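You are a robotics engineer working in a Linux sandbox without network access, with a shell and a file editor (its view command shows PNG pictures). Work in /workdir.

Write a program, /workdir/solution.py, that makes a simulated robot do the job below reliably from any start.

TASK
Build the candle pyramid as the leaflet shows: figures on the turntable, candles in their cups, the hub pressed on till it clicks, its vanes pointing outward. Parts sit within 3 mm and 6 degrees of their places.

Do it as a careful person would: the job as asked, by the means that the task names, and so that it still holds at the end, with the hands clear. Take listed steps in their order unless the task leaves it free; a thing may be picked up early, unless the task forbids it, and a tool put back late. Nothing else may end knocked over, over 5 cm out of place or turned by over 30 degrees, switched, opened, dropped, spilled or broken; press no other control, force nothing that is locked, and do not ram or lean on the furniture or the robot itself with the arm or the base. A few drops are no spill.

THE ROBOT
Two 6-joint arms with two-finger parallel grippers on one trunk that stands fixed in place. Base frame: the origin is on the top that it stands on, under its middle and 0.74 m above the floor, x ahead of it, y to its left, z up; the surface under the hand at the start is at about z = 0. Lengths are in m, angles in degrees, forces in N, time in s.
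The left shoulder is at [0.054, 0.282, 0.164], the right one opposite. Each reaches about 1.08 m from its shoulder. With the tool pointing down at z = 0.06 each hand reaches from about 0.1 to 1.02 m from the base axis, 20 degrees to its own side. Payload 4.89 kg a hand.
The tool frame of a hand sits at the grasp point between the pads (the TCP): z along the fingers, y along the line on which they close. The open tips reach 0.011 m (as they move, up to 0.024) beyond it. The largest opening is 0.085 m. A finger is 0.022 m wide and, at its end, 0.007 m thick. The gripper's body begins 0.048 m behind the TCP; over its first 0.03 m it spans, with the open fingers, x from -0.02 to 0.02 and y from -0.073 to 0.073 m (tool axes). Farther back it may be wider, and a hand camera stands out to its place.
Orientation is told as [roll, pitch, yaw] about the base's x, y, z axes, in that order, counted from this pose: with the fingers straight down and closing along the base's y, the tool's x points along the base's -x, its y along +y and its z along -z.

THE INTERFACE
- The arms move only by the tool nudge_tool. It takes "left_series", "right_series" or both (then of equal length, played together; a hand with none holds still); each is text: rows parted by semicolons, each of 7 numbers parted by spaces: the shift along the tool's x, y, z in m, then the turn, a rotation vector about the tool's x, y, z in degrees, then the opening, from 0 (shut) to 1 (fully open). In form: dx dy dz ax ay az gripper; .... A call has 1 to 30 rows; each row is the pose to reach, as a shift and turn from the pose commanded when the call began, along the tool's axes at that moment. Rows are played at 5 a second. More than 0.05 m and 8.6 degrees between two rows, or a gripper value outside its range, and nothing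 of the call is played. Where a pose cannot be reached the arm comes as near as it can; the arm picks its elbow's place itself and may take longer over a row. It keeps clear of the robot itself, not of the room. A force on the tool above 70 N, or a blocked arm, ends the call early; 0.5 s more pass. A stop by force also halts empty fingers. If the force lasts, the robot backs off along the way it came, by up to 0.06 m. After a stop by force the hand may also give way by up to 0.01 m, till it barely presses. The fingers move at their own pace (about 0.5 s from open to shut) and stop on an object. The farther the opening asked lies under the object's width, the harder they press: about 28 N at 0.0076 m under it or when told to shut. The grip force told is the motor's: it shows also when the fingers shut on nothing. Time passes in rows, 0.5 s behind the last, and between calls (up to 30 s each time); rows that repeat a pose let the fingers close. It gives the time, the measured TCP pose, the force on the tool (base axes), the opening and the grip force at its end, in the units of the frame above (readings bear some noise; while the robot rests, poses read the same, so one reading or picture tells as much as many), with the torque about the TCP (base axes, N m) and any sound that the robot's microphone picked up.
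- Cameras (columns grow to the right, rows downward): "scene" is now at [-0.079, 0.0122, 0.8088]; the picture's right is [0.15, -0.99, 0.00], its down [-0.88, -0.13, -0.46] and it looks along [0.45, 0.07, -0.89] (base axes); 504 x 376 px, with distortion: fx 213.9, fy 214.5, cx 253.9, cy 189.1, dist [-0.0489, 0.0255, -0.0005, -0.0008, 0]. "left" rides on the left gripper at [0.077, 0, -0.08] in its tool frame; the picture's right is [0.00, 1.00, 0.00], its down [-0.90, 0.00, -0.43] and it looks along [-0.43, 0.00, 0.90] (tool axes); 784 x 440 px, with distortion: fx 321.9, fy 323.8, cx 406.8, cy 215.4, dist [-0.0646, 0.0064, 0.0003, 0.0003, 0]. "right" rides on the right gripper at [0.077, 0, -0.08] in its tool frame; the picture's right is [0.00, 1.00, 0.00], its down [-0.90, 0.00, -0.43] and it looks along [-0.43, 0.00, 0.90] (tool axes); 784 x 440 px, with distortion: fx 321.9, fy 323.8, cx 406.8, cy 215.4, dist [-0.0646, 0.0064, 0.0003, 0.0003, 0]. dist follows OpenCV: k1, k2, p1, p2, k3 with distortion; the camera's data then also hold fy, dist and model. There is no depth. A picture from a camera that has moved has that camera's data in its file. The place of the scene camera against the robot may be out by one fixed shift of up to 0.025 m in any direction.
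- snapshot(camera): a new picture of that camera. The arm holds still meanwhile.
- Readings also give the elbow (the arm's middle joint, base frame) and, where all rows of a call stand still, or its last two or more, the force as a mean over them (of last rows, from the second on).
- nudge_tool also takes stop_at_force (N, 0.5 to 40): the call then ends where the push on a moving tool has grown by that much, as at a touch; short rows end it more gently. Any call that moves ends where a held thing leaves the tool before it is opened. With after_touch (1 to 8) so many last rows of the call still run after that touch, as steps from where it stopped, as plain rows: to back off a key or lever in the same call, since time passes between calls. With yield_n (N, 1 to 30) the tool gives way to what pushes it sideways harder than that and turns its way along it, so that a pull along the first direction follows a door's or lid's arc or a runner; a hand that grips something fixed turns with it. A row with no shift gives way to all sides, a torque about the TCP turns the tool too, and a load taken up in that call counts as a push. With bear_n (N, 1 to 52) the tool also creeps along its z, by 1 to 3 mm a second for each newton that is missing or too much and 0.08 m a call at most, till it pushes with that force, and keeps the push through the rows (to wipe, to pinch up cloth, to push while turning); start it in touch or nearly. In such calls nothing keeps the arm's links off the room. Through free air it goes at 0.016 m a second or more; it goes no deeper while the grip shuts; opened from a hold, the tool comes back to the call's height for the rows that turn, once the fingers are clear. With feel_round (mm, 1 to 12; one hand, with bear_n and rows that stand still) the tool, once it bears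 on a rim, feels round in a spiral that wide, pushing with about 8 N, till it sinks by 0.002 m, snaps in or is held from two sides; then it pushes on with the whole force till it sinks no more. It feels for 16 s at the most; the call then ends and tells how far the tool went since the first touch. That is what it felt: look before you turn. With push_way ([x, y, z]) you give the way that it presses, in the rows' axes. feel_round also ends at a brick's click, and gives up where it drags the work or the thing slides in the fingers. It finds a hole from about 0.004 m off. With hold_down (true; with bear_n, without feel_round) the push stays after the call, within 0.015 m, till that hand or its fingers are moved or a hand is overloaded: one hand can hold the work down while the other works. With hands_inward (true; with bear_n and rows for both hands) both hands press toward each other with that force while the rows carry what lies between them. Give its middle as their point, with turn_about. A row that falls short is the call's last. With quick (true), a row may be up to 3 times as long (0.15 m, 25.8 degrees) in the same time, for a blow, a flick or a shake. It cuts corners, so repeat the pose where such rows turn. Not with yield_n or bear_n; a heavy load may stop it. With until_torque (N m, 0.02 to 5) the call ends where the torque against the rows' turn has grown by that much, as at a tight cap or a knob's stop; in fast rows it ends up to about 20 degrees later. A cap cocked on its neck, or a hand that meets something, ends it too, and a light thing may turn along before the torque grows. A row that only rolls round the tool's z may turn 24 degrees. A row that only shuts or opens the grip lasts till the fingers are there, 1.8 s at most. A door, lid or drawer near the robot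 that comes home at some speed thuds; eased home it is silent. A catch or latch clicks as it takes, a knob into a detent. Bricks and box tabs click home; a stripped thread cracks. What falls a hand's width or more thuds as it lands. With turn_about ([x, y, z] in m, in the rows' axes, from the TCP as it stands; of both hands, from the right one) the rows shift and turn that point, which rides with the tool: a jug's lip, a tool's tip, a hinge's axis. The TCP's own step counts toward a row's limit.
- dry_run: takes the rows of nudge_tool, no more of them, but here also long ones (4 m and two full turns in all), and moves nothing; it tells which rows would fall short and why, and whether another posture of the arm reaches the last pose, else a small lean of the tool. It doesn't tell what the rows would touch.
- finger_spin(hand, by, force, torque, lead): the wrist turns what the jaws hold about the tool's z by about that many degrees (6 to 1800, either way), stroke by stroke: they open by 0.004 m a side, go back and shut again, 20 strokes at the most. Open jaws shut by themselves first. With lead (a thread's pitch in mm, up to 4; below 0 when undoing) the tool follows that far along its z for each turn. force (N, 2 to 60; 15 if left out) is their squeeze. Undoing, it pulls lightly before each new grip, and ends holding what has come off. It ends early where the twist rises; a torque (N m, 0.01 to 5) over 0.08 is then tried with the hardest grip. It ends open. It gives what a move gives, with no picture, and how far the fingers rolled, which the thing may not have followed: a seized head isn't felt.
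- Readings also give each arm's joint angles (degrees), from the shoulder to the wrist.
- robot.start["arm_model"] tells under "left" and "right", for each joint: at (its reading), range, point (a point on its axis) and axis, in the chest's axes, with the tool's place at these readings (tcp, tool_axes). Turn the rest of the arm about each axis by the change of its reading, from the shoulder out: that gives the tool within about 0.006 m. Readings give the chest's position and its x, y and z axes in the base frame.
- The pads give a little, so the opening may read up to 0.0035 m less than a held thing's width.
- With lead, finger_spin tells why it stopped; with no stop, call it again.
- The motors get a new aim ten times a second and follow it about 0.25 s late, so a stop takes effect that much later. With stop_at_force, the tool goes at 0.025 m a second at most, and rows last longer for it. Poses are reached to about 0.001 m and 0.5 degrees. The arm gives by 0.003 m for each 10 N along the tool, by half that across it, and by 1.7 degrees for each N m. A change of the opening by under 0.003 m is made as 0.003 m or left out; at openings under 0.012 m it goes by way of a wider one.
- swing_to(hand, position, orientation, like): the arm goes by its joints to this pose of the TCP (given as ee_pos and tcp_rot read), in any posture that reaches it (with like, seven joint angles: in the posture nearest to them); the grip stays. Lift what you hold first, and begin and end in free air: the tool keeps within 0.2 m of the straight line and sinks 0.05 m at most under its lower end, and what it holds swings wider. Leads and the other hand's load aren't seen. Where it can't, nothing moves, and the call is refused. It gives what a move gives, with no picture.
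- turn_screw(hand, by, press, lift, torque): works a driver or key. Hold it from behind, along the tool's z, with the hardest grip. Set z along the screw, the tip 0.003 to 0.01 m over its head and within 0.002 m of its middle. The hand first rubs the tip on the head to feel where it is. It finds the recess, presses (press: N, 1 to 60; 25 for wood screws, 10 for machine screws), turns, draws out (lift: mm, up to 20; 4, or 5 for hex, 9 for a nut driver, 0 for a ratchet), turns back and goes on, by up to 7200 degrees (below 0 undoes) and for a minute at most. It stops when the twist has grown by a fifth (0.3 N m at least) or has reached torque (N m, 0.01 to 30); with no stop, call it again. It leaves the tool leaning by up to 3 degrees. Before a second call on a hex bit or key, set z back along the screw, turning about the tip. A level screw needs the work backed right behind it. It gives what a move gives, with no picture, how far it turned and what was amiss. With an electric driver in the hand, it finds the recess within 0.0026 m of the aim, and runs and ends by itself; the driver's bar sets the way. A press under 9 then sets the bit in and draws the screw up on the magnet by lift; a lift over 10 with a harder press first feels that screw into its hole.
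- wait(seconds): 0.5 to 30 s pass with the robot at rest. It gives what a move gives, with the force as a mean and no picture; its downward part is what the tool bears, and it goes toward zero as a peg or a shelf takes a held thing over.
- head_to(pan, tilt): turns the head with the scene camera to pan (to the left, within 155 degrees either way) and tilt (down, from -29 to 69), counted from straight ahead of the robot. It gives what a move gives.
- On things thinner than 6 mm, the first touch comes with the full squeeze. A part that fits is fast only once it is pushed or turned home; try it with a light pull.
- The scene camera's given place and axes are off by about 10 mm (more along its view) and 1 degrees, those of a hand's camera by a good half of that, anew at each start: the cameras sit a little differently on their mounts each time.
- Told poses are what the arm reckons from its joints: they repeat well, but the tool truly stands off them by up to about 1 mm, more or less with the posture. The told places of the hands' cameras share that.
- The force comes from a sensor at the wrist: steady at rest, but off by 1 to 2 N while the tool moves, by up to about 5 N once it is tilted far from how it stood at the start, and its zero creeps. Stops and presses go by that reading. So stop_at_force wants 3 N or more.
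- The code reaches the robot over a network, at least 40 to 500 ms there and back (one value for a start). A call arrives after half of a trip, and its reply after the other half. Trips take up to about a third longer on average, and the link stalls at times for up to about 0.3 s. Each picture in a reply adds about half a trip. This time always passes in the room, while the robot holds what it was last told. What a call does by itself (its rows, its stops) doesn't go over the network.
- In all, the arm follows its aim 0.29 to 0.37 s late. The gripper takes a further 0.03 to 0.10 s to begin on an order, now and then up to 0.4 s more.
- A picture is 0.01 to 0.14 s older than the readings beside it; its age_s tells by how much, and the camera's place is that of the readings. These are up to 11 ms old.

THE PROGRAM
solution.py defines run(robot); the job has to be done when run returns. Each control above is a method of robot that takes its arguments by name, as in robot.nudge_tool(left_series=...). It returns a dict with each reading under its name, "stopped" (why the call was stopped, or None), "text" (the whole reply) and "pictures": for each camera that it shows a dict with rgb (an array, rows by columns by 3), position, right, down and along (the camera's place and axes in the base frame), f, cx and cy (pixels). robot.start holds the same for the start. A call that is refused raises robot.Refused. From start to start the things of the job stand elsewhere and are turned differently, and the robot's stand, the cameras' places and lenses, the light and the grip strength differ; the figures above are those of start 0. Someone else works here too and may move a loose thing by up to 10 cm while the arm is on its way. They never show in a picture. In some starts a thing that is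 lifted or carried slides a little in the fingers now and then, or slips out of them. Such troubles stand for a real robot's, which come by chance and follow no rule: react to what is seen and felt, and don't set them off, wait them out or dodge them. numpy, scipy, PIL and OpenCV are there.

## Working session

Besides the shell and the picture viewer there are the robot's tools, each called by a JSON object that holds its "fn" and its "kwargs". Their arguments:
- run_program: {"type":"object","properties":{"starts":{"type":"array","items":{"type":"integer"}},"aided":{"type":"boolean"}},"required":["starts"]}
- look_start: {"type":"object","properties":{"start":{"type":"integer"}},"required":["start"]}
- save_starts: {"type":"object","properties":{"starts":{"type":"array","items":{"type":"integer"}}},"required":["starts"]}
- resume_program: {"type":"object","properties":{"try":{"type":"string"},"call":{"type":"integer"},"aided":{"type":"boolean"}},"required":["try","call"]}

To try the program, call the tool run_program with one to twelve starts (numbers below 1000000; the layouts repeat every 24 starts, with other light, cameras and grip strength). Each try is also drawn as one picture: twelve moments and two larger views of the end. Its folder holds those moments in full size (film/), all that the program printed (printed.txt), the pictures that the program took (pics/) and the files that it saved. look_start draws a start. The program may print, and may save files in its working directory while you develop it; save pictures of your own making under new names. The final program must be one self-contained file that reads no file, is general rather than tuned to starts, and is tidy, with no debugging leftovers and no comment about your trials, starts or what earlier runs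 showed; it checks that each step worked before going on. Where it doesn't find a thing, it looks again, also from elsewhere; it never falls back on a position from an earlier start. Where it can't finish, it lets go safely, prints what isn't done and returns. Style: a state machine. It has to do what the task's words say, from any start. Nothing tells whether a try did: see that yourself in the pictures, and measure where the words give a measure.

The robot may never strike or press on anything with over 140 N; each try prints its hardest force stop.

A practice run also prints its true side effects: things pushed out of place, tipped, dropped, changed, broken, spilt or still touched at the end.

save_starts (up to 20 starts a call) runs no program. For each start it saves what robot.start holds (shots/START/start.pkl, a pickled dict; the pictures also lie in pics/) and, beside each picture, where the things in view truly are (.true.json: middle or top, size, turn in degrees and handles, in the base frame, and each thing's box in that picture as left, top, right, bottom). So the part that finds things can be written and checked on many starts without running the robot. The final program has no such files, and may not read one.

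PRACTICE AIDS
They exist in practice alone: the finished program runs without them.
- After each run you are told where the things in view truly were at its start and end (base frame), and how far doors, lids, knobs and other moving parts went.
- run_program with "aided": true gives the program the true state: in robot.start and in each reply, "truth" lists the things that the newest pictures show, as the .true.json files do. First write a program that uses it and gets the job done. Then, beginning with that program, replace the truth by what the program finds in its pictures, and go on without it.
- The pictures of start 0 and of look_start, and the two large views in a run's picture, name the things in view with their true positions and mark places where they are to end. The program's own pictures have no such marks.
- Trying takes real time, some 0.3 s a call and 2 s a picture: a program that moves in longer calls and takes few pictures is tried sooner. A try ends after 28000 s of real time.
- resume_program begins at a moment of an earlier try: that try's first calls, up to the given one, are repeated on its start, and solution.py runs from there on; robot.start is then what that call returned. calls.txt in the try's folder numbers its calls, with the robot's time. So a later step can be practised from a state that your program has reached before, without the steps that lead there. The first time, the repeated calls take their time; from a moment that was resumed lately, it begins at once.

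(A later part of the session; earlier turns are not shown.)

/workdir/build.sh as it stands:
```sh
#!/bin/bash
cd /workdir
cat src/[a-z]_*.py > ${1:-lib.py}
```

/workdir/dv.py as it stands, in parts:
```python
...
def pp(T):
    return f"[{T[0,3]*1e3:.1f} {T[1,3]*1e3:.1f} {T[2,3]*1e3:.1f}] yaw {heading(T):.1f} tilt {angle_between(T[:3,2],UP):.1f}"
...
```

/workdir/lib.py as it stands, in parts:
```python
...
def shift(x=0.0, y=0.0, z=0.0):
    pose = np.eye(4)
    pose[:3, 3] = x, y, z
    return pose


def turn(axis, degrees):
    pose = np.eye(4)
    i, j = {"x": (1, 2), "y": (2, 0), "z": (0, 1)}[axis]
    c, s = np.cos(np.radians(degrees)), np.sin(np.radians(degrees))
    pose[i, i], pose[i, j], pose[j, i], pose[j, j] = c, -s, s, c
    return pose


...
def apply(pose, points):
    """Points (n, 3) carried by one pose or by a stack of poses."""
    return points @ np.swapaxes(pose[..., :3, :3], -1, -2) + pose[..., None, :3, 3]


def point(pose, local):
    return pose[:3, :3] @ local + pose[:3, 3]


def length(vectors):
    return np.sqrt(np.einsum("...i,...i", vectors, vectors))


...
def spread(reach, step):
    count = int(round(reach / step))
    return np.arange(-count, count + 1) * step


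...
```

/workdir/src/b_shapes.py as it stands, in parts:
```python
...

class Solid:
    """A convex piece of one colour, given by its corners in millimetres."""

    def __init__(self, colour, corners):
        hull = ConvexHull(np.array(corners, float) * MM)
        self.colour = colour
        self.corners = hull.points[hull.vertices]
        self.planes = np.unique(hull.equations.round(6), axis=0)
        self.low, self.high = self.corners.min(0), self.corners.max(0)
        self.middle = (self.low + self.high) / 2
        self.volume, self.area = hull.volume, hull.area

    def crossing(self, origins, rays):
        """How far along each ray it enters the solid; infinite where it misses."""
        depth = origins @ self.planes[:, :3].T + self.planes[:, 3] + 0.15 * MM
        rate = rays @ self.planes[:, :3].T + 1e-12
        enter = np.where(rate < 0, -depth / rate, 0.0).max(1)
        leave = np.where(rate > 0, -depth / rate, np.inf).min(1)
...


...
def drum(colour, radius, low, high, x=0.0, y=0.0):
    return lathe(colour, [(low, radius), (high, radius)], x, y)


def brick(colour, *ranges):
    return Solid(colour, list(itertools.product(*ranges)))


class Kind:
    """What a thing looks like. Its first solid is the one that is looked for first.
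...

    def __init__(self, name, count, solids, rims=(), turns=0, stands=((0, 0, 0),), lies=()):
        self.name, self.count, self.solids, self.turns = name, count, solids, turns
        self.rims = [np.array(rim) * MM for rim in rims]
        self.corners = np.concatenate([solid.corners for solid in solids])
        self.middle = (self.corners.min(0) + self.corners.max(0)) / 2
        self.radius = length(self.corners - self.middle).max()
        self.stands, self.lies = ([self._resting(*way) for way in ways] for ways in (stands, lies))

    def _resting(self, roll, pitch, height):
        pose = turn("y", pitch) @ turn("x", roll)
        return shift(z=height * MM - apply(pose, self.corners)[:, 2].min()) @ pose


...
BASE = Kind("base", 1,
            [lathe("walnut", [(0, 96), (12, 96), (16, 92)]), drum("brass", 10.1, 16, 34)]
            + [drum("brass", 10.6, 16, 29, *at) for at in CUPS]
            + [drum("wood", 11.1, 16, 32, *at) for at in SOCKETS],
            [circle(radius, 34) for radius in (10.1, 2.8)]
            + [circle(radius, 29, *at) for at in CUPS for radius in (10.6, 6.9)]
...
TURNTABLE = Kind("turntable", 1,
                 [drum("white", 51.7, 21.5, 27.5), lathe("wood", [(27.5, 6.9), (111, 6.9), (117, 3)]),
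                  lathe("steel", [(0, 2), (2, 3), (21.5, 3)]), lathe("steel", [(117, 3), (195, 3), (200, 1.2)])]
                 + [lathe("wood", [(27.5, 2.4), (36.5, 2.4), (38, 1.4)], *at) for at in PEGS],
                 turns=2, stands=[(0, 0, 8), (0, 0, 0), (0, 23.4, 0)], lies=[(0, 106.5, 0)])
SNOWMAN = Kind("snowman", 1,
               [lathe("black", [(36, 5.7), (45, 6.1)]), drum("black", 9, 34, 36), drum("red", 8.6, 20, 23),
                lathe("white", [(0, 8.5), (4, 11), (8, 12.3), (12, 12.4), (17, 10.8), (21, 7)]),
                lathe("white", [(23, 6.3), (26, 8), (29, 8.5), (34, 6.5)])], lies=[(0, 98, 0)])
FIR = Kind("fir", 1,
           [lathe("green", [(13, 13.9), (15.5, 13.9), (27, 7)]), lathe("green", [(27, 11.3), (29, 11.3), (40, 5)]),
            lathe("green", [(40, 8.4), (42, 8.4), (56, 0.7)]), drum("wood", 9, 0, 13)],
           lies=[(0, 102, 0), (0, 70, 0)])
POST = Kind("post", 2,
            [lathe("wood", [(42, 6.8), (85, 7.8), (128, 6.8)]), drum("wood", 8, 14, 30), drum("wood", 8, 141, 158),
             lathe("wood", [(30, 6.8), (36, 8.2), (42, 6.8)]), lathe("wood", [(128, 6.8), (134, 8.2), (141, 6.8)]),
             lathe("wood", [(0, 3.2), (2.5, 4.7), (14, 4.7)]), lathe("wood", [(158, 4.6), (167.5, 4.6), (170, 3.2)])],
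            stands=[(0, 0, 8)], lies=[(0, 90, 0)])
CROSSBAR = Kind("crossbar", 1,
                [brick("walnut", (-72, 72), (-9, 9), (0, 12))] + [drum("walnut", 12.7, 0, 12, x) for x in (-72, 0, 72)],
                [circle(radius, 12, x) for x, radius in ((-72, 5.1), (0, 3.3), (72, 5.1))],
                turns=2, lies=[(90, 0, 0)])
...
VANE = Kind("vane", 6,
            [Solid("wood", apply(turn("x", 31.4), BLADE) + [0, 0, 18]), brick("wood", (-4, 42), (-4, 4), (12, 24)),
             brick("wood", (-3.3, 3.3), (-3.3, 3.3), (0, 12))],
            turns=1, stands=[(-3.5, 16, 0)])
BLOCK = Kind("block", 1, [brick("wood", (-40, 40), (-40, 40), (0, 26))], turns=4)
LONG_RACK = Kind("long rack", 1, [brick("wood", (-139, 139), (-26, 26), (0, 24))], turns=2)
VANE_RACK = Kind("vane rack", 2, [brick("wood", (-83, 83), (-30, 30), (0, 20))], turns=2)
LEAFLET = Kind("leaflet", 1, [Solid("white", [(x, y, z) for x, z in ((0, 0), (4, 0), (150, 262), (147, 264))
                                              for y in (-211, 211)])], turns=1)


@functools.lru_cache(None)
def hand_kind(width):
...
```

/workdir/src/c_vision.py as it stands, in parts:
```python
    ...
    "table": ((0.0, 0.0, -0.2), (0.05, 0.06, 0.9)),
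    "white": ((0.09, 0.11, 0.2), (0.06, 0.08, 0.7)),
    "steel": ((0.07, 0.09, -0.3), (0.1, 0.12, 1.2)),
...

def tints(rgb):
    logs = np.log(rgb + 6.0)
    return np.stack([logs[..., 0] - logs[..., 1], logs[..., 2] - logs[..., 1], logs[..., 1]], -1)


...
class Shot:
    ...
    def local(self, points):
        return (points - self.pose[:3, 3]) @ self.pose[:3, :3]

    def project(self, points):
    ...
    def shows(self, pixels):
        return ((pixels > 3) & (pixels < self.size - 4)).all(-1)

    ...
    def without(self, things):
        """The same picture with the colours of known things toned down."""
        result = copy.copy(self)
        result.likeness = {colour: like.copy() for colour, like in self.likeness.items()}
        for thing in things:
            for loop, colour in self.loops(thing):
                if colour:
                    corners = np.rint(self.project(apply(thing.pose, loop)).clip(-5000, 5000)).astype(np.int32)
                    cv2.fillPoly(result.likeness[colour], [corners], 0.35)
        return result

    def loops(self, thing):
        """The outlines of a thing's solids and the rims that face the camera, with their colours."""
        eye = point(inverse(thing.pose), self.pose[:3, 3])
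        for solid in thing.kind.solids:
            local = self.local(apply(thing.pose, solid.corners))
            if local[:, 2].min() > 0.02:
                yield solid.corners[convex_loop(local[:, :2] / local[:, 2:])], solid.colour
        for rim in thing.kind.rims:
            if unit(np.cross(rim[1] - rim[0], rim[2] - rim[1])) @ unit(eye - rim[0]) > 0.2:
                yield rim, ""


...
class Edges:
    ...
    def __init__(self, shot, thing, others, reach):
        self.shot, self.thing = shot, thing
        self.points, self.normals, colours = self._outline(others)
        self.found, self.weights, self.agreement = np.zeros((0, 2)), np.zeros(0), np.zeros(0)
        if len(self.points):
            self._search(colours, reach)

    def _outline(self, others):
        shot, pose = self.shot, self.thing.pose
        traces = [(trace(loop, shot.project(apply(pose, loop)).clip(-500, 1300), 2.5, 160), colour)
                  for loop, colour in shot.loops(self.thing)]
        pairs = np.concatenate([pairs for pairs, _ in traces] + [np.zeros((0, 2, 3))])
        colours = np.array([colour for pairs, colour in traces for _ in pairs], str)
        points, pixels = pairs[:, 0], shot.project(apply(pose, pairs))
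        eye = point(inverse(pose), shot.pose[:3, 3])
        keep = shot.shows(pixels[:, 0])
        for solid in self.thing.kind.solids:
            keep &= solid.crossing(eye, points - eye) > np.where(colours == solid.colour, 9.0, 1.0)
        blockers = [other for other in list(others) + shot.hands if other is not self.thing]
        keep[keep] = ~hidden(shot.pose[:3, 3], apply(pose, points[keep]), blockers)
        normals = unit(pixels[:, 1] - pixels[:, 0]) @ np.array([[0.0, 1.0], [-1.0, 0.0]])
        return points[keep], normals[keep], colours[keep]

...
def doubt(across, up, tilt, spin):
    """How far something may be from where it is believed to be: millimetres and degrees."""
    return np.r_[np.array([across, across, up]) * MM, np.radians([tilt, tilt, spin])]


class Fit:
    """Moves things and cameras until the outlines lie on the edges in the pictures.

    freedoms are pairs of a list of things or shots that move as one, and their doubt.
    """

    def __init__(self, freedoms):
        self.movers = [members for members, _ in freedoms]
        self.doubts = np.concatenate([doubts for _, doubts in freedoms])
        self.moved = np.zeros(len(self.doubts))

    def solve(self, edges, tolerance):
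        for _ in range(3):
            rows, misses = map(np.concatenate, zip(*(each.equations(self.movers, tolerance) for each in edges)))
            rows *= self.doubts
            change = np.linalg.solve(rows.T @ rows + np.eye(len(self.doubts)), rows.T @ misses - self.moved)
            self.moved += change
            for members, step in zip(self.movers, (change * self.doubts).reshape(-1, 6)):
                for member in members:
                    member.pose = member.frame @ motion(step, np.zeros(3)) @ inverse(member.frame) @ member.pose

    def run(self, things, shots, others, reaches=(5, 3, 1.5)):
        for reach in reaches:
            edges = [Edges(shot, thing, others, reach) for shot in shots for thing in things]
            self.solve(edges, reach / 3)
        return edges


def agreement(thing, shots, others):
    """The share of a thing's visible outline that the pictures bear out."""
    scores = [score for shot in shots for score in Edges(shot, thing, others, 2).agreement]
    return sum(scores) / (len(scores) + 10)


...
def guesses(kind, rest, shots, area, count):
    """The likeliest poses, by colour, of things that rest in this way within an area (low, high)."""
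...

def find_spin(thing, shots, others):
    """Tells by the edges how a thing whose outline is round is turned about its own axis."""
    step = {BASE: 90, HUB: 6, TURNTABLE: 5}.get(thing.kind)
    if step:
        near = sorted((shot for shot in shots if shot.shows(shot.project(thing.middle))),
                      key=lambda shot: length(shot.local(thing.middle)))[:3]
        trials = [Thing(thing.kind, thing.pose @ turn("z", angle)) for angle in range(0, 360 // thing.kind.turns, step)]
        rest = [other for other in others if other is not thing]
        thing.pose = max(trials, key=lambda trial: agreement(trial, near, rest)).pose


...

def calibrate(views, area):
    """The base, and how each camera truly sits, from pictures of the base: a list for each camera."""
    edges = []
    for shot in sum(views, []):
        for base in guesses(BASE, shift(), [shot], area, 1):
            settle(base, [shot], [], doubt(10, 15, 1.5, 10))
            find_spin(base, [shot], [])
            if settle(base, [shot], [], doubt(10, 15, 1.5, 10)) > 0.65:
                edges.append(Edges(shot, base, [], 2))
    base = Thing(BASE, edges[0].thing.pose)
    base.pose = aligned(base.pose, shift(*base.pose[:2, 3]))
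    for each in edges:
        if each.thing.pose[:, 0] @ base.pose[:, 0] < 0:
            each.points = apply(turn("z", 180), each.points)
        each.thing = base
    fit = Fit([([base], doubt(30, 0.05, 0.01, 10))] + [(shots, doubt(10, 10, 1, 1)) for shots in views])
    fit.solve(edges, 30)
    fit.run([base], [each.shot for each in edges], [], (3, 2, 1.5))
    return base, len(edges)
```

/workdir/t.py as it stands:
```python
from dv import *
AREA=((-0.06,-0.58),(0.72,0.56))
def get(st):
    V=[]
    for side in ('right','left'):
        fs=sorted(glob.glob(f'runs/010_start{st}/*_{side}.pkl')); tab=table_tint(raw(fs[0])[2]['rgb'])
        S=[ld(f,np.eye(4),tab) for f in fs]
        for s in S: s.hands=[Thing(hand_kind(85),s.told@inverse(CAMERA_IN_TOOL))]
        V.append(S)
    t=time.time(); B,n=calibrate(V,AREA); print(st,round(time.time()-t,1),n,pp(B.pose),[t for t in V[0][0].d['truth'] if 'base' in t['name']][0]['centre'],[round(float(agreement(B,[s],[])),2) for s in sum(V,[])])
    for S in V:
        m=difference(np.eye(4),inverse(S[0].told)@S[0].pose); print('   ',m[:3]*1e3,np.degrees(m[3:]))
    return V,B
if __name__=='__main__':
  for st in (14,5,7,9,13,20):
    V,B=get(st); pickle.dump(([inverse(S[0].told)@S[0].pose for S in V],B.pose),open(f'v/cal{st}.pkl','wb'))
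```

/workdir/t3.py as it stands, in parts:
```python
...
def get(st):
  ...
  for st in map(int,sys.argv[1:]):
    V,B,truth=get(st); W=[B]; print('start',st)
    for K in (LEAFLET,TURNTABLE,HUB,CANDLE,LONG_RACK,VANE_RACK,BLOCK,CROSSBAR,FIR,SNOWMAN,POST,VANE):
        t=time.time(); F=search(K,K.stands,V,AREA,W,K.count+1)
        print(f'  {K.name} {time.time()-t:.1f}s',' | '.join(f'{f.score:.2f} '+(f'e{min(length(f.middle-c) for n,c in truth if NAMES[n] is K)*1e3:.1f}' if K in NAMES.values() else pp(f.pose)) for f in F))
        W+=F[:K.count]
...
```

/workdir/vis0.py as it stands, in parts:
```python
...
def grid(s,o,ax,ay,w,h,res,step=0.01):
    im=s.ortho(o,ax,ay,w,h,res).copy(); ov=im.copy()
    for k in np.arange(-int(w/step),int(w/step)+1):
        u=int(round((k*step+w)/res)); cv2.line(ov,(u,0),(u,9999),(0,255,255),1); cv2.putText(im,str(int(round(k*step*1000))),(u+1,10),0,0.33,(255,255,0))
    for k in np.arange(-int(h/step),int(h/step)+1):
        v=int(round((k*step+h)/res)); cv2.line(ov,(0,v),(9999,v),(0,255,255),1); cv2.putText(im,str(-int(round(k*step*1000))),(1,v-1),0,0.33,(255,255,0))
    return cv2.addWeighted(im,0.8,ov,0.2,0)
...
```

```bash
cd /workdir && python - <<'E'
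s=open('src/b_shapes.py').read()
s=s.replace('''        self.volume, self.area = hull.volume, hull.area
''','''        self.area, self.faces = hull.area, hull.points[hull.simplices]

    def skin(self):
        """Points all over the surface."""
        spacing = np.clip(np.sqrt(self.area) / 14, 0.005, 0.018)
        count = int(length(self.high - self.low) / spacing) + 2
        shares = np.array([(i, j, count - i - j) for i in range(count + 1) for j in range(count + 1 - i)]) / count
        return thinned(np.r_[self.corners, (shares @ self.faces).reshape(-1, 3)], spacing)

    def distance(self, points):
        result = length(np.maximum(np.abs(points - self.middle) - (self.high - self.low) / 2, 0.0))
        if len(self.planes) > 6:
            near = result < 0.03
            result[near] = np.maximum(result[near], (points[near] @ self.planes[:, :3].T + self.planes[:, 3]).max(1))
        return result
''')
s=s.replace('''class Solid:''','''def thinned(points, spacing):
    """The first of the points in each cell of a grid."""
    cells = np.floor(points[:, :3] / spacing) @ [1.0, 1e4, 1e8]
    return points[np.unique(cells, return_index=True)[1]]


class Solid:''')
s=s.replace('''    def _resting(self''','''    @functools.cached_property
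    def skin(self):
        return np.concatenate([solid.skin() for solid in self.solids])

    def _resting(self''')
a=s.index('@functools.lru_cache')
s=s[:a].rstrip()+'''
PALM = Kind("palm", 2, [brick("black", (back, front), (-y, y), (low, high)) for back, front, y, low, high in (
    (-20, 20, 70, -80, -48), (-34, 34, 44, -100, -78), (-55, -30, 18, -125, -82),
    (62, 102, 20, -120, -78), (30, 80, 20, -130, -96))] + [drum("black", 41, -260, -100)])


def finger_tip(width):
    """How far the finger tips stand beyond the grasp point at an opening, both in millimetres."""
    return np.sqrt(57.15 ** 2 - (width / 2 - 5) ** 2) - 33


@functools.lru_cache(None)
def hand_kinds(width):
    """The pads, the finger links and the palm in the tool frame, opened by whole millimetres."""
    half, tip = width / 2, finger_tip(width)
    pads = [(11, half, half + 7.5, tip - 5, tip), (11, half, half + 14, tip - 37, tip - 5)]
    links = [(17, half + 1, half + 32, tip - 54, tip - 37), (19.5, min(half + 3, 12), min(half + 52, 73), -80, tip - 54)]
    return [Kind("fingers", 2, [brick("black", (-x, x), (side * near, side * far), (low, high))
                                for x, near, far, low, high in bricks for side in (-1, 1)])
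            for bricks in (pads, links)] + [PALM]


class Thing:
    """Something of a known kind at a pose; host is the part that it has been fitted to."""

    def __init__(self, kind, pose):
        self.kind, self.pose, self.host = kind, pose, None

    @property
    def middle(self):
        return point(self.pose, self.kind.middle)

    @property
    def frame(self):
        """The axes in which its doubt is told."""
        return shift(*self.pose[:3, 3])

'''
open('src/b_shapes.py','w').write(s)

s=open('src/c_vision.py').read()
a=s.index('    "white": ('); b=s.index('}\n\n\ndef tints')
s=s[:a]+'''    "white": ((0.09, 0.08, 0.0), (0.07, 0.08, 0.9)),
    "steel": ((0.07, 0.05, -0.3), (0.1, 0.12, 1.2)),
    "black": ((0.07, 0.1, -1.6), (0.12, 0.12, 0.9)),
    "wood": ((0.3, -0.22, -0.35), (0.14, 0.16, 1.0)),
    "walnut": ((0.31, -0.11, -1.0), (0.14, 0.13, 0.8)),
    "brass": ((0.35, -0.8, -0.4), (0.3, 0.45, 1.5)),
    "red": ((1.0, 0.05, -1.2), (0.62, 0.25, 1.3)),
    "green": ((-0.31, -0.17, -1.0), (0.2, 0.17, 0.9)),
'''+s[b:]
s=s.replace('''    def loops(self, thing):''','''    def loops(self, thing, rims=()):''').replace("for rim in thing.kind.rims:","for rim in rims:")
s=s.replace('''                if colour:
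                    corners = np.rint(self.project(apply(thing.pose, loop)).clip(-5000, 5000)).astype(np.int32)
                    cv2.fillPoly(result.likeness[colour], [corners], 0.35)''','''                corners = np.rint(self.project(apply(thing.pose, loop)).clip(-5000, 5000)).astype(np.int32)
                cv2.fillPoly(result.likeness[colour], [corners], 0.35)''')
s=s.replace("self._outline(others)","self._outline(others, thing.kind.rims if reach < 3 else ())").replace("def _outline(self, others):","def _outline(self, others, rims):").replace("shot.loops(self.thing)]","shot.loops(self.thing, rims)]")
a=s.index('def find_spin'); b=s.index('def calibrate')
s=s[:a]+'''def best_agreeing(thing, poses, shots, others):
    """Puts a thing at that one of the poses which suits the edges best."""
    rest = [other for other in others if other is not thing]
    thing.pose = max(poses, key=lambda pose: agreement(Thing(thing.kind, pose), shots, rest))


def find_spin(thing, shots, others):
    """Tells by the edges how a thing whose outline is round is turned about its own axis."""
    step = {BASE: 90, HUB: 6, TURNTABLE: 5}.get(thing.kind)
    if step:
        near = sorted((shot for shot in shots if shot.shows(shot.project(thing.middle))),
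                      key=lambda shot: length(shot.local(thing.middle)))[:3]
        angles = sorted(spread(180 / thing.kind.turns, step)[1:], key=abs)
        best_agreeing(thing, [thing.pose @ turn("z", angle) for angle in angles], near, others)


def settle(thing, shots, others, doubts, reaches=(5, 3, 1.5)):
    """Fits one thing to the pictures, and tells how well it agrees with them."""
    Fit([([thing], doubts)]).run([thing], shots, others, reaches)
    return agreement(thing, shots, others)


def overlap(thing, other):
    first, second = (point(each.pose, each.kind.solids[0].middle) for each in (thing, other))
    return length(first - second) < (0.06 if thing.kind is VANE_RACK else 0.013)


def search(kind, rests, shots, area, others, count):
    """Up to so many things of one kind that the pictures show in an area, besides the known ones."""
    found = []
    for toned_down in (True, False, True):
        fresh = [shot.without(others + found) for shot in shots] if toned_down else shots
        things = [thing for rest in rests for thing in guesses(kind, rest, fresh, area, kind.count + 2)]
        scores = [settle(thing, shots, others, RESTING, (6, 4, 3)) for thing in things]
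        for index in np.argsort(scores)[::-1]:
            thing = things[index]
            if scores[index] > 0.6 * kind.convincing and not any(overlap(thing, other) for other in others + found):
                find_spin(thing, shots, others)
                if settle(thing, shots, others + found, RESTING, (2, 1.5)) > kind.convincing:
                    found.append(thing)
                if len(found) == count:
                    return found
    return found


'''+s[b:]
s=s.replace('''class Fit:''','''RESTING = doubt(4, 0.2, 0.2, 5)
LOOSE = doubt(3, 3, 3, 3)


class Fit:''')
s=s.replace('''            settle(base, [shot], [], doubt(10, 15, 1.5, 10))
''','''            settle(base, [shot], [], doubt(10, 15, 1.5, 10), (6, 4, 3))
''')
open('src/c_vision.py','w').write(s)
s=open('src/b_shapes.py').read()
s=s.replace("stands=((0, 0, 0),), lies=()):","stands=((0, 0, 0),), lies=(), convincing=0.58):").replace("self.name, self.count, self.solids, self.turns = name, count, solids, turns","self.name, self.count, self.solids, self.turns, self.convincing = name, count, solids, turns, convincing")
s=s.replace("lies=[(0, 98, 0)])","lies=[(0, 98, 0)], convincing=0.42)").replace("(0, 26))], turns=4)","(0, 26))], turns=4, convincing=0.5)").replace("(0, 24))], turns=2)","(0, 24))], turns=2, convincing=0.42)").replace("(0, 20))], turns=2)","(0, 20))], turns=2, convincing=0.5)").replace("(-211, 211)])], turns=1)","(-211, 211)])], turns=1, convincing=0.3)")
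open('src/b_shapes.py','w').write(s)
s=open('t3.py').read()
s=s.replace("K.count+1)","K.count)").replace("{f.score:.2f} ","{agreement(f,V,W+F):.2f} ").replace("print(f'  {K.name} {time.time()-t:.1f}s',","print(f'  {K.name} {time.time()-t:.1f}s','MISSING'*(len(F)<K.count),").replace("else pp(f.pose)) for f in F))","else '') for f in F),end=';')").replace("print('start',st)","print('\\nstart',st)").replace("CANDLE,LONG_RACK,VANE_RACK,BLOCK,CROSSBAR,FIR,SNOWMAN,POST,VANE","CANDLE,POST,LONG_RACK,VANE_RACK,BLOCK,CROSSBAR,FIR,SNOWMAN,VANE")
open('t3.py','w').write(s)
E
./build.sh; (python t3.py 7 9 20 > v/o1.txt &  sleep 2; python t3.py 14 5 13; wait; cat v/o1.txt)
```

```text
Traceback (most recent call last):
  File "/workdir/t3.py", line 16, in <module>
    V,B,truth=get(st); W=[B]; print('\nstart',st)
              ~~~^^^^
  File "/workdir/t3.py", line 9, in get
    for s in S: s.hands=[Thing(hand_kind(85),s.told@inverse(CAMERA_IN_TOOL))]
                               ^^^^^^^^^
NameError: name 'hand_kind' is not defined. Did you mean: 'hand_kinds'?
Traceback (most recent call last):
  File "/workdir/t3.py", line 16, in <module>
    V,B,truth=get(st); W=[B]; print('\nstart',st)
              ~~~^^^^
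  File "/workdir/t3.py", line 9, in get
    for s in S: s.hands=[Thing(hand_kind(85),s.told@inverse(CAMERA_IN_TOOL))]
                               ^^^^^^^^^
NameError: name 'hand_kind' is not defined. Did you mean: 'hand_kinds'?
```

```bash
cd /workdir && sed -i 's/\[Thing(hand_kind(85),s.told@inverse(CAMERA_IN_TOOL))\]/[Thing(k,s.told@inverse(CAMERA_IN_TOOL)) for k in hand_kinds(85)]/' t3.py t.py && export OMP_NUM_THREADS=1 OPENBLAS_NUM_THREADS=1 && (python t3.py 7 9 20 > v/o1.txt &  sleep 2; python t3.py 14 5 13; wait; cat v/o1.txt)
```

```text
start 14
  leaflet 7.6s MISSING ;  turntable 4.6s  0.84 e1.9;  hub 0.3s  0.93 ;  candle 0.5s  0.64 e1.1 | 0.66 e1.3 | 0.65 e2.1 | 0.65 e2.9;  post 2.3s  0.75 e1.1 | 0.71 e1.6;  long rack 0.9s  0.52 ;  vane rack 0.7s  0.83  | 0.78 ;  block 0.4s  0.90 ;  crossbar 2.6s  0.90 e2.7;  fir 0.3s  0.83 e1.5;  snowman 0.5s  0.64 e1.6;  vane 1.9s  0.85 e1.5 | 0.85 e1.5 | 0.83 e1.5 | 0.83 e2.1 | 0.83 e1.4 | 0.79 e63.1;
start 5
  leaflet 2.7s  0.78 ;  turntable 1.6s  0.88 e0.8;  hub 0.3s  0.96 ;  candle 0.5s  0.71 e0.9 | 0.70 e0.7 | 0.68 e1.3 | 0.67 e1.5;  post 0.9s  0.79 e0.6 | 0.78 e0.6;  long rack 0.8s  0.55 ;  vane rack 0.6s  0.84  | 0.74 ;  block 0.4s  0.95 ;  crossbar 2.6s  0.95 e0.8;  fir 0.2s  0.81 e0.2;  snowman 0.5s  0.65 e1.3;  vane 1.8s  0.91 e0.9 | 0.90 e1.5 | 0.87 e1.6 | 0.87 e1.2 | 0.85 e0.7 | 0.84 e63.0;
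start 13
  leaflet 2.5s  0.87 ;  turntable 2.8s  0.92 e1.2;  hub 0.3s  0.92 ;  candle 0.6s  0.77 e1.1 | 0.74 e0.8 | 0.70 e0.5 | 0.74 e0.8;  post 2.1s MISSING 0.67 e0.8;  long rack 0.7s  0.53 ;  vane rack 0.6s  0.84  | 0.79 ;  block 0.3s  0.91 ;  crossbar 2.6s  0.93 e0.9;  fir 0.2s  0.84 e1.1;  snowman 0.4s  0.69 e0.5;  vane 2.1s  0.90 e0.4 | 0.88 e0.4 | 0.88 e0.6 | 0.86 e0.6 | 0.83 e0.4 | 0.82 e61.5;
start 7
  leaflet 3.0s  0.83 ;  turntable 11.3s MISSING ;  hub 0.2s  0.95 ;  candle 0.6s  0.72 e0.7 | 0.71 e1.0 | 0.73 e1.0 | 0.67 e0.8;  post 2.4s  0.83 e0.8 | 0.78 e1.0;  long rack 0.8s  0.65 ;  vane rack 0.7s  0.79  | 0.71 ;  block 0.4s  0.74 ;  crossbar 2.8s  0.81 e1.6;  fir 0.3s  0.86 e1.2;  snowman 0.5s  0.68 e1.3;  vane 1.9s  0.89 e1.2 | 0.86 e1.4 | 0.85 e1.1 | 0.85 e1.8 | 0.84 e1.3 | 0.82 e63.0;
start 9
  leaflet 2.4s  0.60 ;  turntable 2.2s  0.85 e0.7;  hub 0.4s  0.87 ;  candle 0.5s  0.69 e1.5 | 0.70 e1.6 | 0.71 e1.8 | 0.69 e1.6;  post 1.4s  0.67 e1.5 | 0.61 e138.1;  long rack 0.7s  0.60 ;  vane rack 0.6s  0.80  | 0.79 ;  block 0.4s  0.92 ;  crossbar 2.5s  0.85 e1.7;  fir 0.2s  0.85 e1.5;  snowman 0.5s  0.65 e1.4;  vane 5.6s  0.87 e2.6 | 0.86 e2.5 | 0.81 e2.6 | 0.79 e1.7 | 0.78 e2.3 | 0.74 e1.7;
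start 20
  leaflet 2.4s  0.83 ;  turntable 1.8s  0.90 e0.4;  hub 0.2s  0.94 ;  candle 0.5s  0.70 e1.1 | 0.70 e0.8 | 0.68 e1.0 | 0.68 e0.6;  post 0.8s  0.75 e1.0 | 0.75 e0.8;  long rack 1.8s  0.46 ;  vane rack 0.6s  0.85  | 0.82 ;  block 0.4s  0.95 ;  crossbar 2.6s  0.92 e1.4;  fir 0.2s  0.82 e0.4;  snowman 0.5s  0.68 e0.9;  vane 6.2s  0.89 e1.0 | 0.89 e1.1 | 0.88 e1.1 | 0.87 e1.1 | 0.85 e1.1 | 0.84 e0.4;
```

```bash
cd /workdir && ls && cat build.sh && cat src/a_geometry.py src/b_shapes.py
```

```text
__pycache__
build.sh
cal0.npy
cal0.py
devlib.py
dv.py
kin.py
lib.py
mont.py
pics
pm.py
runs
shapefit.py
shots
solution.py
src
start0
t.py
t2.py
t3.py
t4.py
t5.py
t6.py
v
vis0.py
#!/bin/bash
cd /workdir
cat src/[a-z]_*.py > ${1:-lib.py}
"""Builds the candle pyramid in the order of its leaflet.

The hand cameras are calibrated on the base's sockets. Parts are found by fitting
their outlines to the pictures. One hand carries a part while the other watches it
from the side; the part is lined up in both views, lowered by touch and checked.
Lengths are in metres unless a table says millimetres; poses are 4 x 4 matrices.
"""
import copy
import functools
import itertools

import cv2
import numpy as np
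from scipy.spatial import ConvexHull
from scipy.spatial.transform import Rotation

MM = 0.001
UP = np.array([0.0, 0.0, 1.0])


# ---------------------------------------------------------------- poses

def shift(x=0.0, y=0.0, z=0.0):
    pose = np.eye(4)
    pose[:3, 3] = x, y, z
    return pose


def turn(axis, degrees):
    pose = np.eye(4)
    i, j = {"x": (1, 2), "y": (2, 0), "z": (0, 1)}[axis]
    c, s = np.cos(np.radians(degrees)), np.sin(np.radians(degrees))
    pose[i, i], pose[i, j], pose[j, i], pose[j, j] = c, -s, s, c
    return pose


def inverse(pose):
    return np.linalg.inv(pose)


def apply(pose, points):
    """Points (n, 3) carried by one pose or by a stack of poses."""
    return points @ np.swapaxes(pose[..., :3, :3], -1, -2) + pose[..., None, :3, 3]


def point(pose, local):
    return pose[:3, :3] @ local + pose[:3, 3]


def length(vectors):
    return np.sqrt(np.einsum("...i,...i", vectors, vectors))


def unit(vectors):
    return vectors / (length(vectors)[..., None] + 1e-12)


def motion(step, pivot):
    """The motion(s) that turn about a pivot by step[3:] (radians) and shift by step[:3]."""
    step = np.asarray(step, float)
    rotation = Rotation.from_rotvec(step[..., 3:]).as_matrix()
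    result = np.zeros(step.shape[:-1] + (4, 4))
    result[..., :3, :3] = rotation
    result[..., :3, 3] = step[..., :3] + pivot - rotation @ pivot
    result[..., 3, 3] = 1.0
    return result


def difference(start, end, local=np.zeros(3)):
    """The step that takes a point of one pose, and its axes, to the other pose."""
    rotation = Rotation.from_matrix(end[:3, :3] @ start[:3, :3].T).as_rotvec()
    return np.r_[point(end, local) - point(start, local), rotation]


def line(start, end, shares):
    """Poses at these shares of the straight way between two poses."""
    return motion(np.outer(shares, difference(start, end)), start[:3, 3]) @ start


def angle_between(a, b):
    return np.degrees(np.arccos(np.clip(np.sum(unit(a) * unit(b), -1), -1.0, 1.0)))


def heading(pose):
    return np.degrees(np.arctan2(pose[1, 0], pose[0, 0]))


def aligned(pose, goal):
    """The goal's place and z axis, reached from a pose by the least turn."""
    axis = unit(np.cross(pose[:3, 2], goal[:3, 2]))
    swing = axis * np.radians(angle_between(pose[:3, 2], goal[:3, 2]))
    return motion(np.r_[goal[:3, 3] - pose[:3, 3], swing], pose[:3, 3]) @ pose


def spread(reach, step):
    count = int(round(reach / step))
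    return np.arange(-count, count + 1) * step


TOOL_DOWN = np.diag([-1.0, 1.0, -1.0, 1.0])
CAMERA_IN_TOOL = shift(0.077, 0.0, -0.08) @ turn("y", -25.5) @ turn("z", 90)


def tool_pose(place, yaw=0.0, pitch=0.0):
    return shift(*place) @ turn("z", yaw) @ turn("y", pitch) @ TOOL_DOWN


def viewing_pose(target, distance, yaw, pitch):
    """The tool pose whose camera has the target in its middle."""
    pose = tool_pose(target, yaw, pitch)
    pose[:3, 3] -= pose[:3, :3] @ point(CAMERA_IN_TOOL, UP * distance)
    return pose



# ---------------------------------------------------------------- shapes of the parts

def thinned(points, spacing):
    """The first of the points in each cell of a grid."""
    cells = np.floor(points[:, :3] / spacing) @ [1.0, 1e4, 1e8]
    return points[np.unique(cells, return_index=True)[1]]


class Solid:
    """A convex piece of one colour, given by its corners in millimetres."""

    def __init__(self, colour, corners):
        hull = ConvexHull(np.array(corners, float) * MM)
        self.colour = colour
        self.corners = hull.points[hull.vertices]
        self.planes = np.unique(hull.equations.round(6), axis=0)
        self.low, self.high = self.corners.min(0), self.corners.max(0)
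        self.middle = (self.low + self.high) / 2
        self.area, self.faces = hull.area, hull.points[hull.simplices]

    def skin(self):
        """Points all over the surface."""
        spacing = np.clip(np.sqrt(self.area) / 14, 0.005, 0.018)
        count = int(length(self.high - self.low) / spacing) + 2
        shares = np.array([(i, j, count - i - j) for i in range(count + 1) for j in range(count + 1 - i)]) / count
        return thinned(np.r_[self.corners, (shares @ self.faces).reshape(-1, 3)], spacing)

    def distance(self, points):
        result = length(np.maximum(np.abs(points - self.middle) - (self.high - self.low) / 2, 0.0))
        if len(self.planes) > 6:
            near = result < 0.03
            result[near] = np.maximum(result[near], (points[near] @ self.planes[:, :3].T + self.planes[:, 3]).max(1))
        return result

    def crossing(self, origins, rays):
        """How far along each ray it enters the solid; infinite where it misses."""
        depth = origins @ self.planes[:, :3].T + self.planes[:, 3] + 0.15 * MM
        rate = rays @ self.planes[:, :3].T + 1e-12
        enter = np.where(rate < 0, -depth / rate, 0.0).max(1)
        leave = np.where(rate > 0, -depth / rate, np.inf).min(1)
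        return np.where((0 < enter) & (enter < leave), enter, np.inf)


def circle(radius, z, x=0.0, y=0.0):
    count = int(np.clip(2 * radius, 16, 64))
    angles = np.arange(count) * 2 * np.pi / count
    radius *= 1 + (np.pi / count) ** 2 / 4
    return np.c_[x + radius * np.cos(angles), y + radius * np.sin(angles), np.full(count, z)]


def lathe(colour, profile, x=0.0, y=0.0):
    """A turned solid from (height, radius) pairs."""
    return Solid(colour, np.concatenate([circle(radius, z, x, y) for z, radius in profile]))


def drum(colour, radius, low, high, x=0.0, y=0.0):
    return lathe(colour, [(low, radius), (high, radius)], x, y)


def brick(colour, *ranges):
    return Solid(colour, list(itertools.product(*ranges)))


class Kind:
    """What a thing looks like. Its first solid is the one that is looked for first.

    rims are edges on its flat faces, anticlockwise as seen from outside. turns tells in how many
    ways it looks the same about its z axis (0: round). stands are the ways in which it is laid
    out and lies those in which it may come to rest after a fall: (roll, pitch, millimetres up).
    """

    def __init__(self, name, count, solids, rims=(), turns=0, stands=((0, 0, 0),), lies=(), convincing=0.58):
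        self.name, self.count, self.solids, self.turns, self.convincing = name, count, solids, turns, convincing
        self.rims = [np.array(rim) * MM for rim in rims]
        self.corners = np.concatenate([solid.corners for solid in solids])
        self.middle = (self.corners.min(0) + self.corners.max(0)) / 2
        self.radius = length(self.corners - self.middle).max()
        self.stands, self.lies = ([self._resting(*way) for way in ways] for ways in (stands, lies))

    def skin(self):
        return np.concatenate([solid.skin() for solid in self.solids])

    def _resting(self, roll, pitch, height):
        pose = turn("y", pitch) @ turn("x", roll)
        return shift(z=height * MM - apply(pose, self.corners)[:, 2].min()) @ pose


CUPS = [(x, y) for x in (55.15, -55.15) for y in (55.15, -55.15)]
SOCKETS = [(72.0, 0.0), (-72.0, 0.0)]
PEGS = [(0.0, -33.0), (0.0, 33.0)]
VANE_HOLE = np.array([[3.6, 3.6, 0], [-3.6, 3.6, 0], [-3.6, -3.6, 0], [3.6, -3.6, 0]]) + [17.5, 0, 24]
BLADE = np.array([[x, side * y, z] for x, y in ((32, 7.6), (91, 19.3), (98, 16.1), (101.7, 9.9))
                  for side in (-1, 1) for z in (-1, 1)])

BASE = Kind("base", 1,
            [lathe("walnut", [(0, 96), (12, 96), (16, 92)]), drum("brass", 10.1, 16, 34)]
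            + [drum("brass", 10.6, 16, 29, *at) for at in CUPS]
            + [drum("wood", 11.1, 16, 32, *at) for at in SOCKETS],
            [circle(radius, 34) for radius in (10.1, 2.8)]
            + [circle(radius, 29, *at) for at in CUPS for radius in (10.6, 6.9)]
            + [circle(radius, 32, *at) for at in SOCKETS for radius in (11.1, 4.8)], turns=2)
TURNTABLE = Kind("turntable", 1,
                 [drum("white", 51.7, 21.5, 27.5), lathe("wood", [(27.5, 6.9), (111, 6.9), (117, 3)]),
                  lathe("steel", [(0, 2), (2, 3), (21.5, 3)]), lathe("steel", [(117, 3), (195, 3), (200, 1.2)])]
                 + [lathe("wood", [(27.5, 2.4), (36.5, 2.4), (38, 1.4)], *at) for at in PEGS],
                 turns=2, stands=[(0, 0, 8), (0, 0, 0), (0, 23.4, 0)], lies=[(0, 106.5, 0)])
SNOWMAN = Kind("snowman", 1,
               [lathe("black", [(36, 5.7), (45, 6.1)]), drum("black", 9, 34, 36), drum("red", 8.6, 20, 23),
                lathe("white", [(0, 8.5), (4, 11), (8, 12.3), (12, 12.4), (17, 10.8), (21, 7)]),
                lathe("white", [(23, 6.3), (26, 8), (29, 8.5), (34, 6.5)])], lies=[(0, 98, 0)], convincing=0.42)
FIR = Kind("fir", 1,
           [lathe("green", [(13, 13.9), (15.5, 13.9), (27, 7)]), lathe("green", [(27, 11.3), (29, 11.3), (40, 5)]),
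            lathe("green", [(40, 8.4), (42, 8.4), (56, 0.7)]), drum("wood", 9, 0, 13)],
           lies=[(0, 102, 0), (0, 70, 0)])
POST = Kind("post", 2,
            [lathe("wood", [(42, 6.8), (85, 7.8), (128, 6.8)]), drum("wood", 8, 14, 30), drum("wood", 8, 141, 158),
             lathe("wood", [(30, 6.8), (36, 8.2), (42, 6.8)]), lathe("wood", [(128, 6.8), (134, 8.2), (141, 6.8)]),
             lathe("wood", [(0, 3.2), (2.5, 4.7), (14, 4.7)]), lathe("wood", [(158, 4.6), (167.5, 4.6), (170, 3.2)])],
            stands=[(0, 0, 8)], lies=[(0, 90, 0)])
CROSSBAR = Kind("crossbar", 1,
                [brick("walnut", (-72, 72), (-9, 9), (0, 12))] + [drum("walnut", 12.7, 0, 12, x) for x in (-72, 0, 72)],
                [circle(radius, 12, x) for x, radius in ((-72, 5.1), (0, 3.3), (72, 5.1))],
                turns=2, lies=[(90, 0, 0)])
CANDLE = Kind("candle", 4, [lathe("red", [(0, 5.3), (2.5, 6.8), (66, 6.8), (72, 2)])],
              stands=[(0, 0, 8)], lies=[(0, 90, 0)])
HUB = Kind("hub", 1, [drum("red", 25.5, 8, 24), drum("red", 8, 0, 8)],
           [apply(turn("z", 60 * k), VANE_HOLE) for k in range(6)], turns=6, lies=[(0, 90, 0), (0, 180, 0)])
VANE = Kind("vane", 6,
            [Solid("wood", apply(turn("x", 31.4), BLADE) + [0, 0, 18]), brick("wood", (-4, 42), (-4, 4), (12, 24)),
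             brick("wood", (-3.3, 3.3), (-3.3, 3.3), (0, 12))],
            turns=1, stands=[(-3.5, 16, 0)])
BLOCK = Kind("block", 1, [brick("wood", (-40, 40), (-40, 40), (0, 26))], turns=4, convincing=0.5)
LONG_RACK = Kind("long rack", 1, [brick("wood", (-139, 139), (-26, 26), (0, 24))], turns=2, convincing=0.42)
VANE_RACK = Kind("vane rack", 2, [brick("wood", (-83, 83), (-30, 30), (0, 20))], turns=2, convincing=0.5)
LEAFLET = Kind("leaflet", 1, [Solid("white", [(x, y, z) for x, z in ((0, 0), (4, 0), (150, 262), (147, 264))
                                              for y in (-211, 211)])], turns=1, convincing=0.3)
PALM = Kind("palm", 2, [brick("black", (back, front), (-y, y), (low, high)) for back, front, y, low, high in (
    (-20, 20, 70, -80, -48), (-34, 34, 44, -100, -78), (-55, -30, 18, -125, -82),
    (62, 102, 20, -120, -78), (30, 80, 20, -130, -96))] + [drum("black", 41, -260, -100)])


def finger_tip(width):
    """How far the finger tips stand beyond the grasp point at an opening, both in millimetres."""
    return np.sqrt(57.15 ** 2 - (width / 2 - 5) ** 2) - 33


@functools.lru_cache(None)
def hand_kinds(width):
    """The pads, the finger links and the palm in the tool frame, opened by whole millimetres."""
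    half, tip = width / 2, finger_tip(width)
    pads = [(11, half, half + 7.5, tip - 5, tip), (11, half, half + 14, tip - 37, tip - 5)]
    links = [(17, half + 1, half + 32, tip - 54, tip - 37), (19.5, min(half + 3, 12), min(half + 52, 73), -80, tip - 54)]
    return [Kind("fingers", 2, [brick("black", (-x, x), (side * near, side * far), (low, high))
                                for x, near, far, low, high in bricks for side in (-1, 1)])
            for bricks in (pads, links)] + [PALM]


class Thing:
    """Something of a known kind at a pose; host is the part that it has been fitted to."""

    def __init__(self, kind, pose):
        self.kind, self.pose, self.host = kind, pose, None

    @property
    def middle(self):
        return point(self.pose, self.kind.middle)

    @property
    def frame(self):
        """The axes in which its doubt is told."""
        return shift(*self.pose[:3, 3])
```

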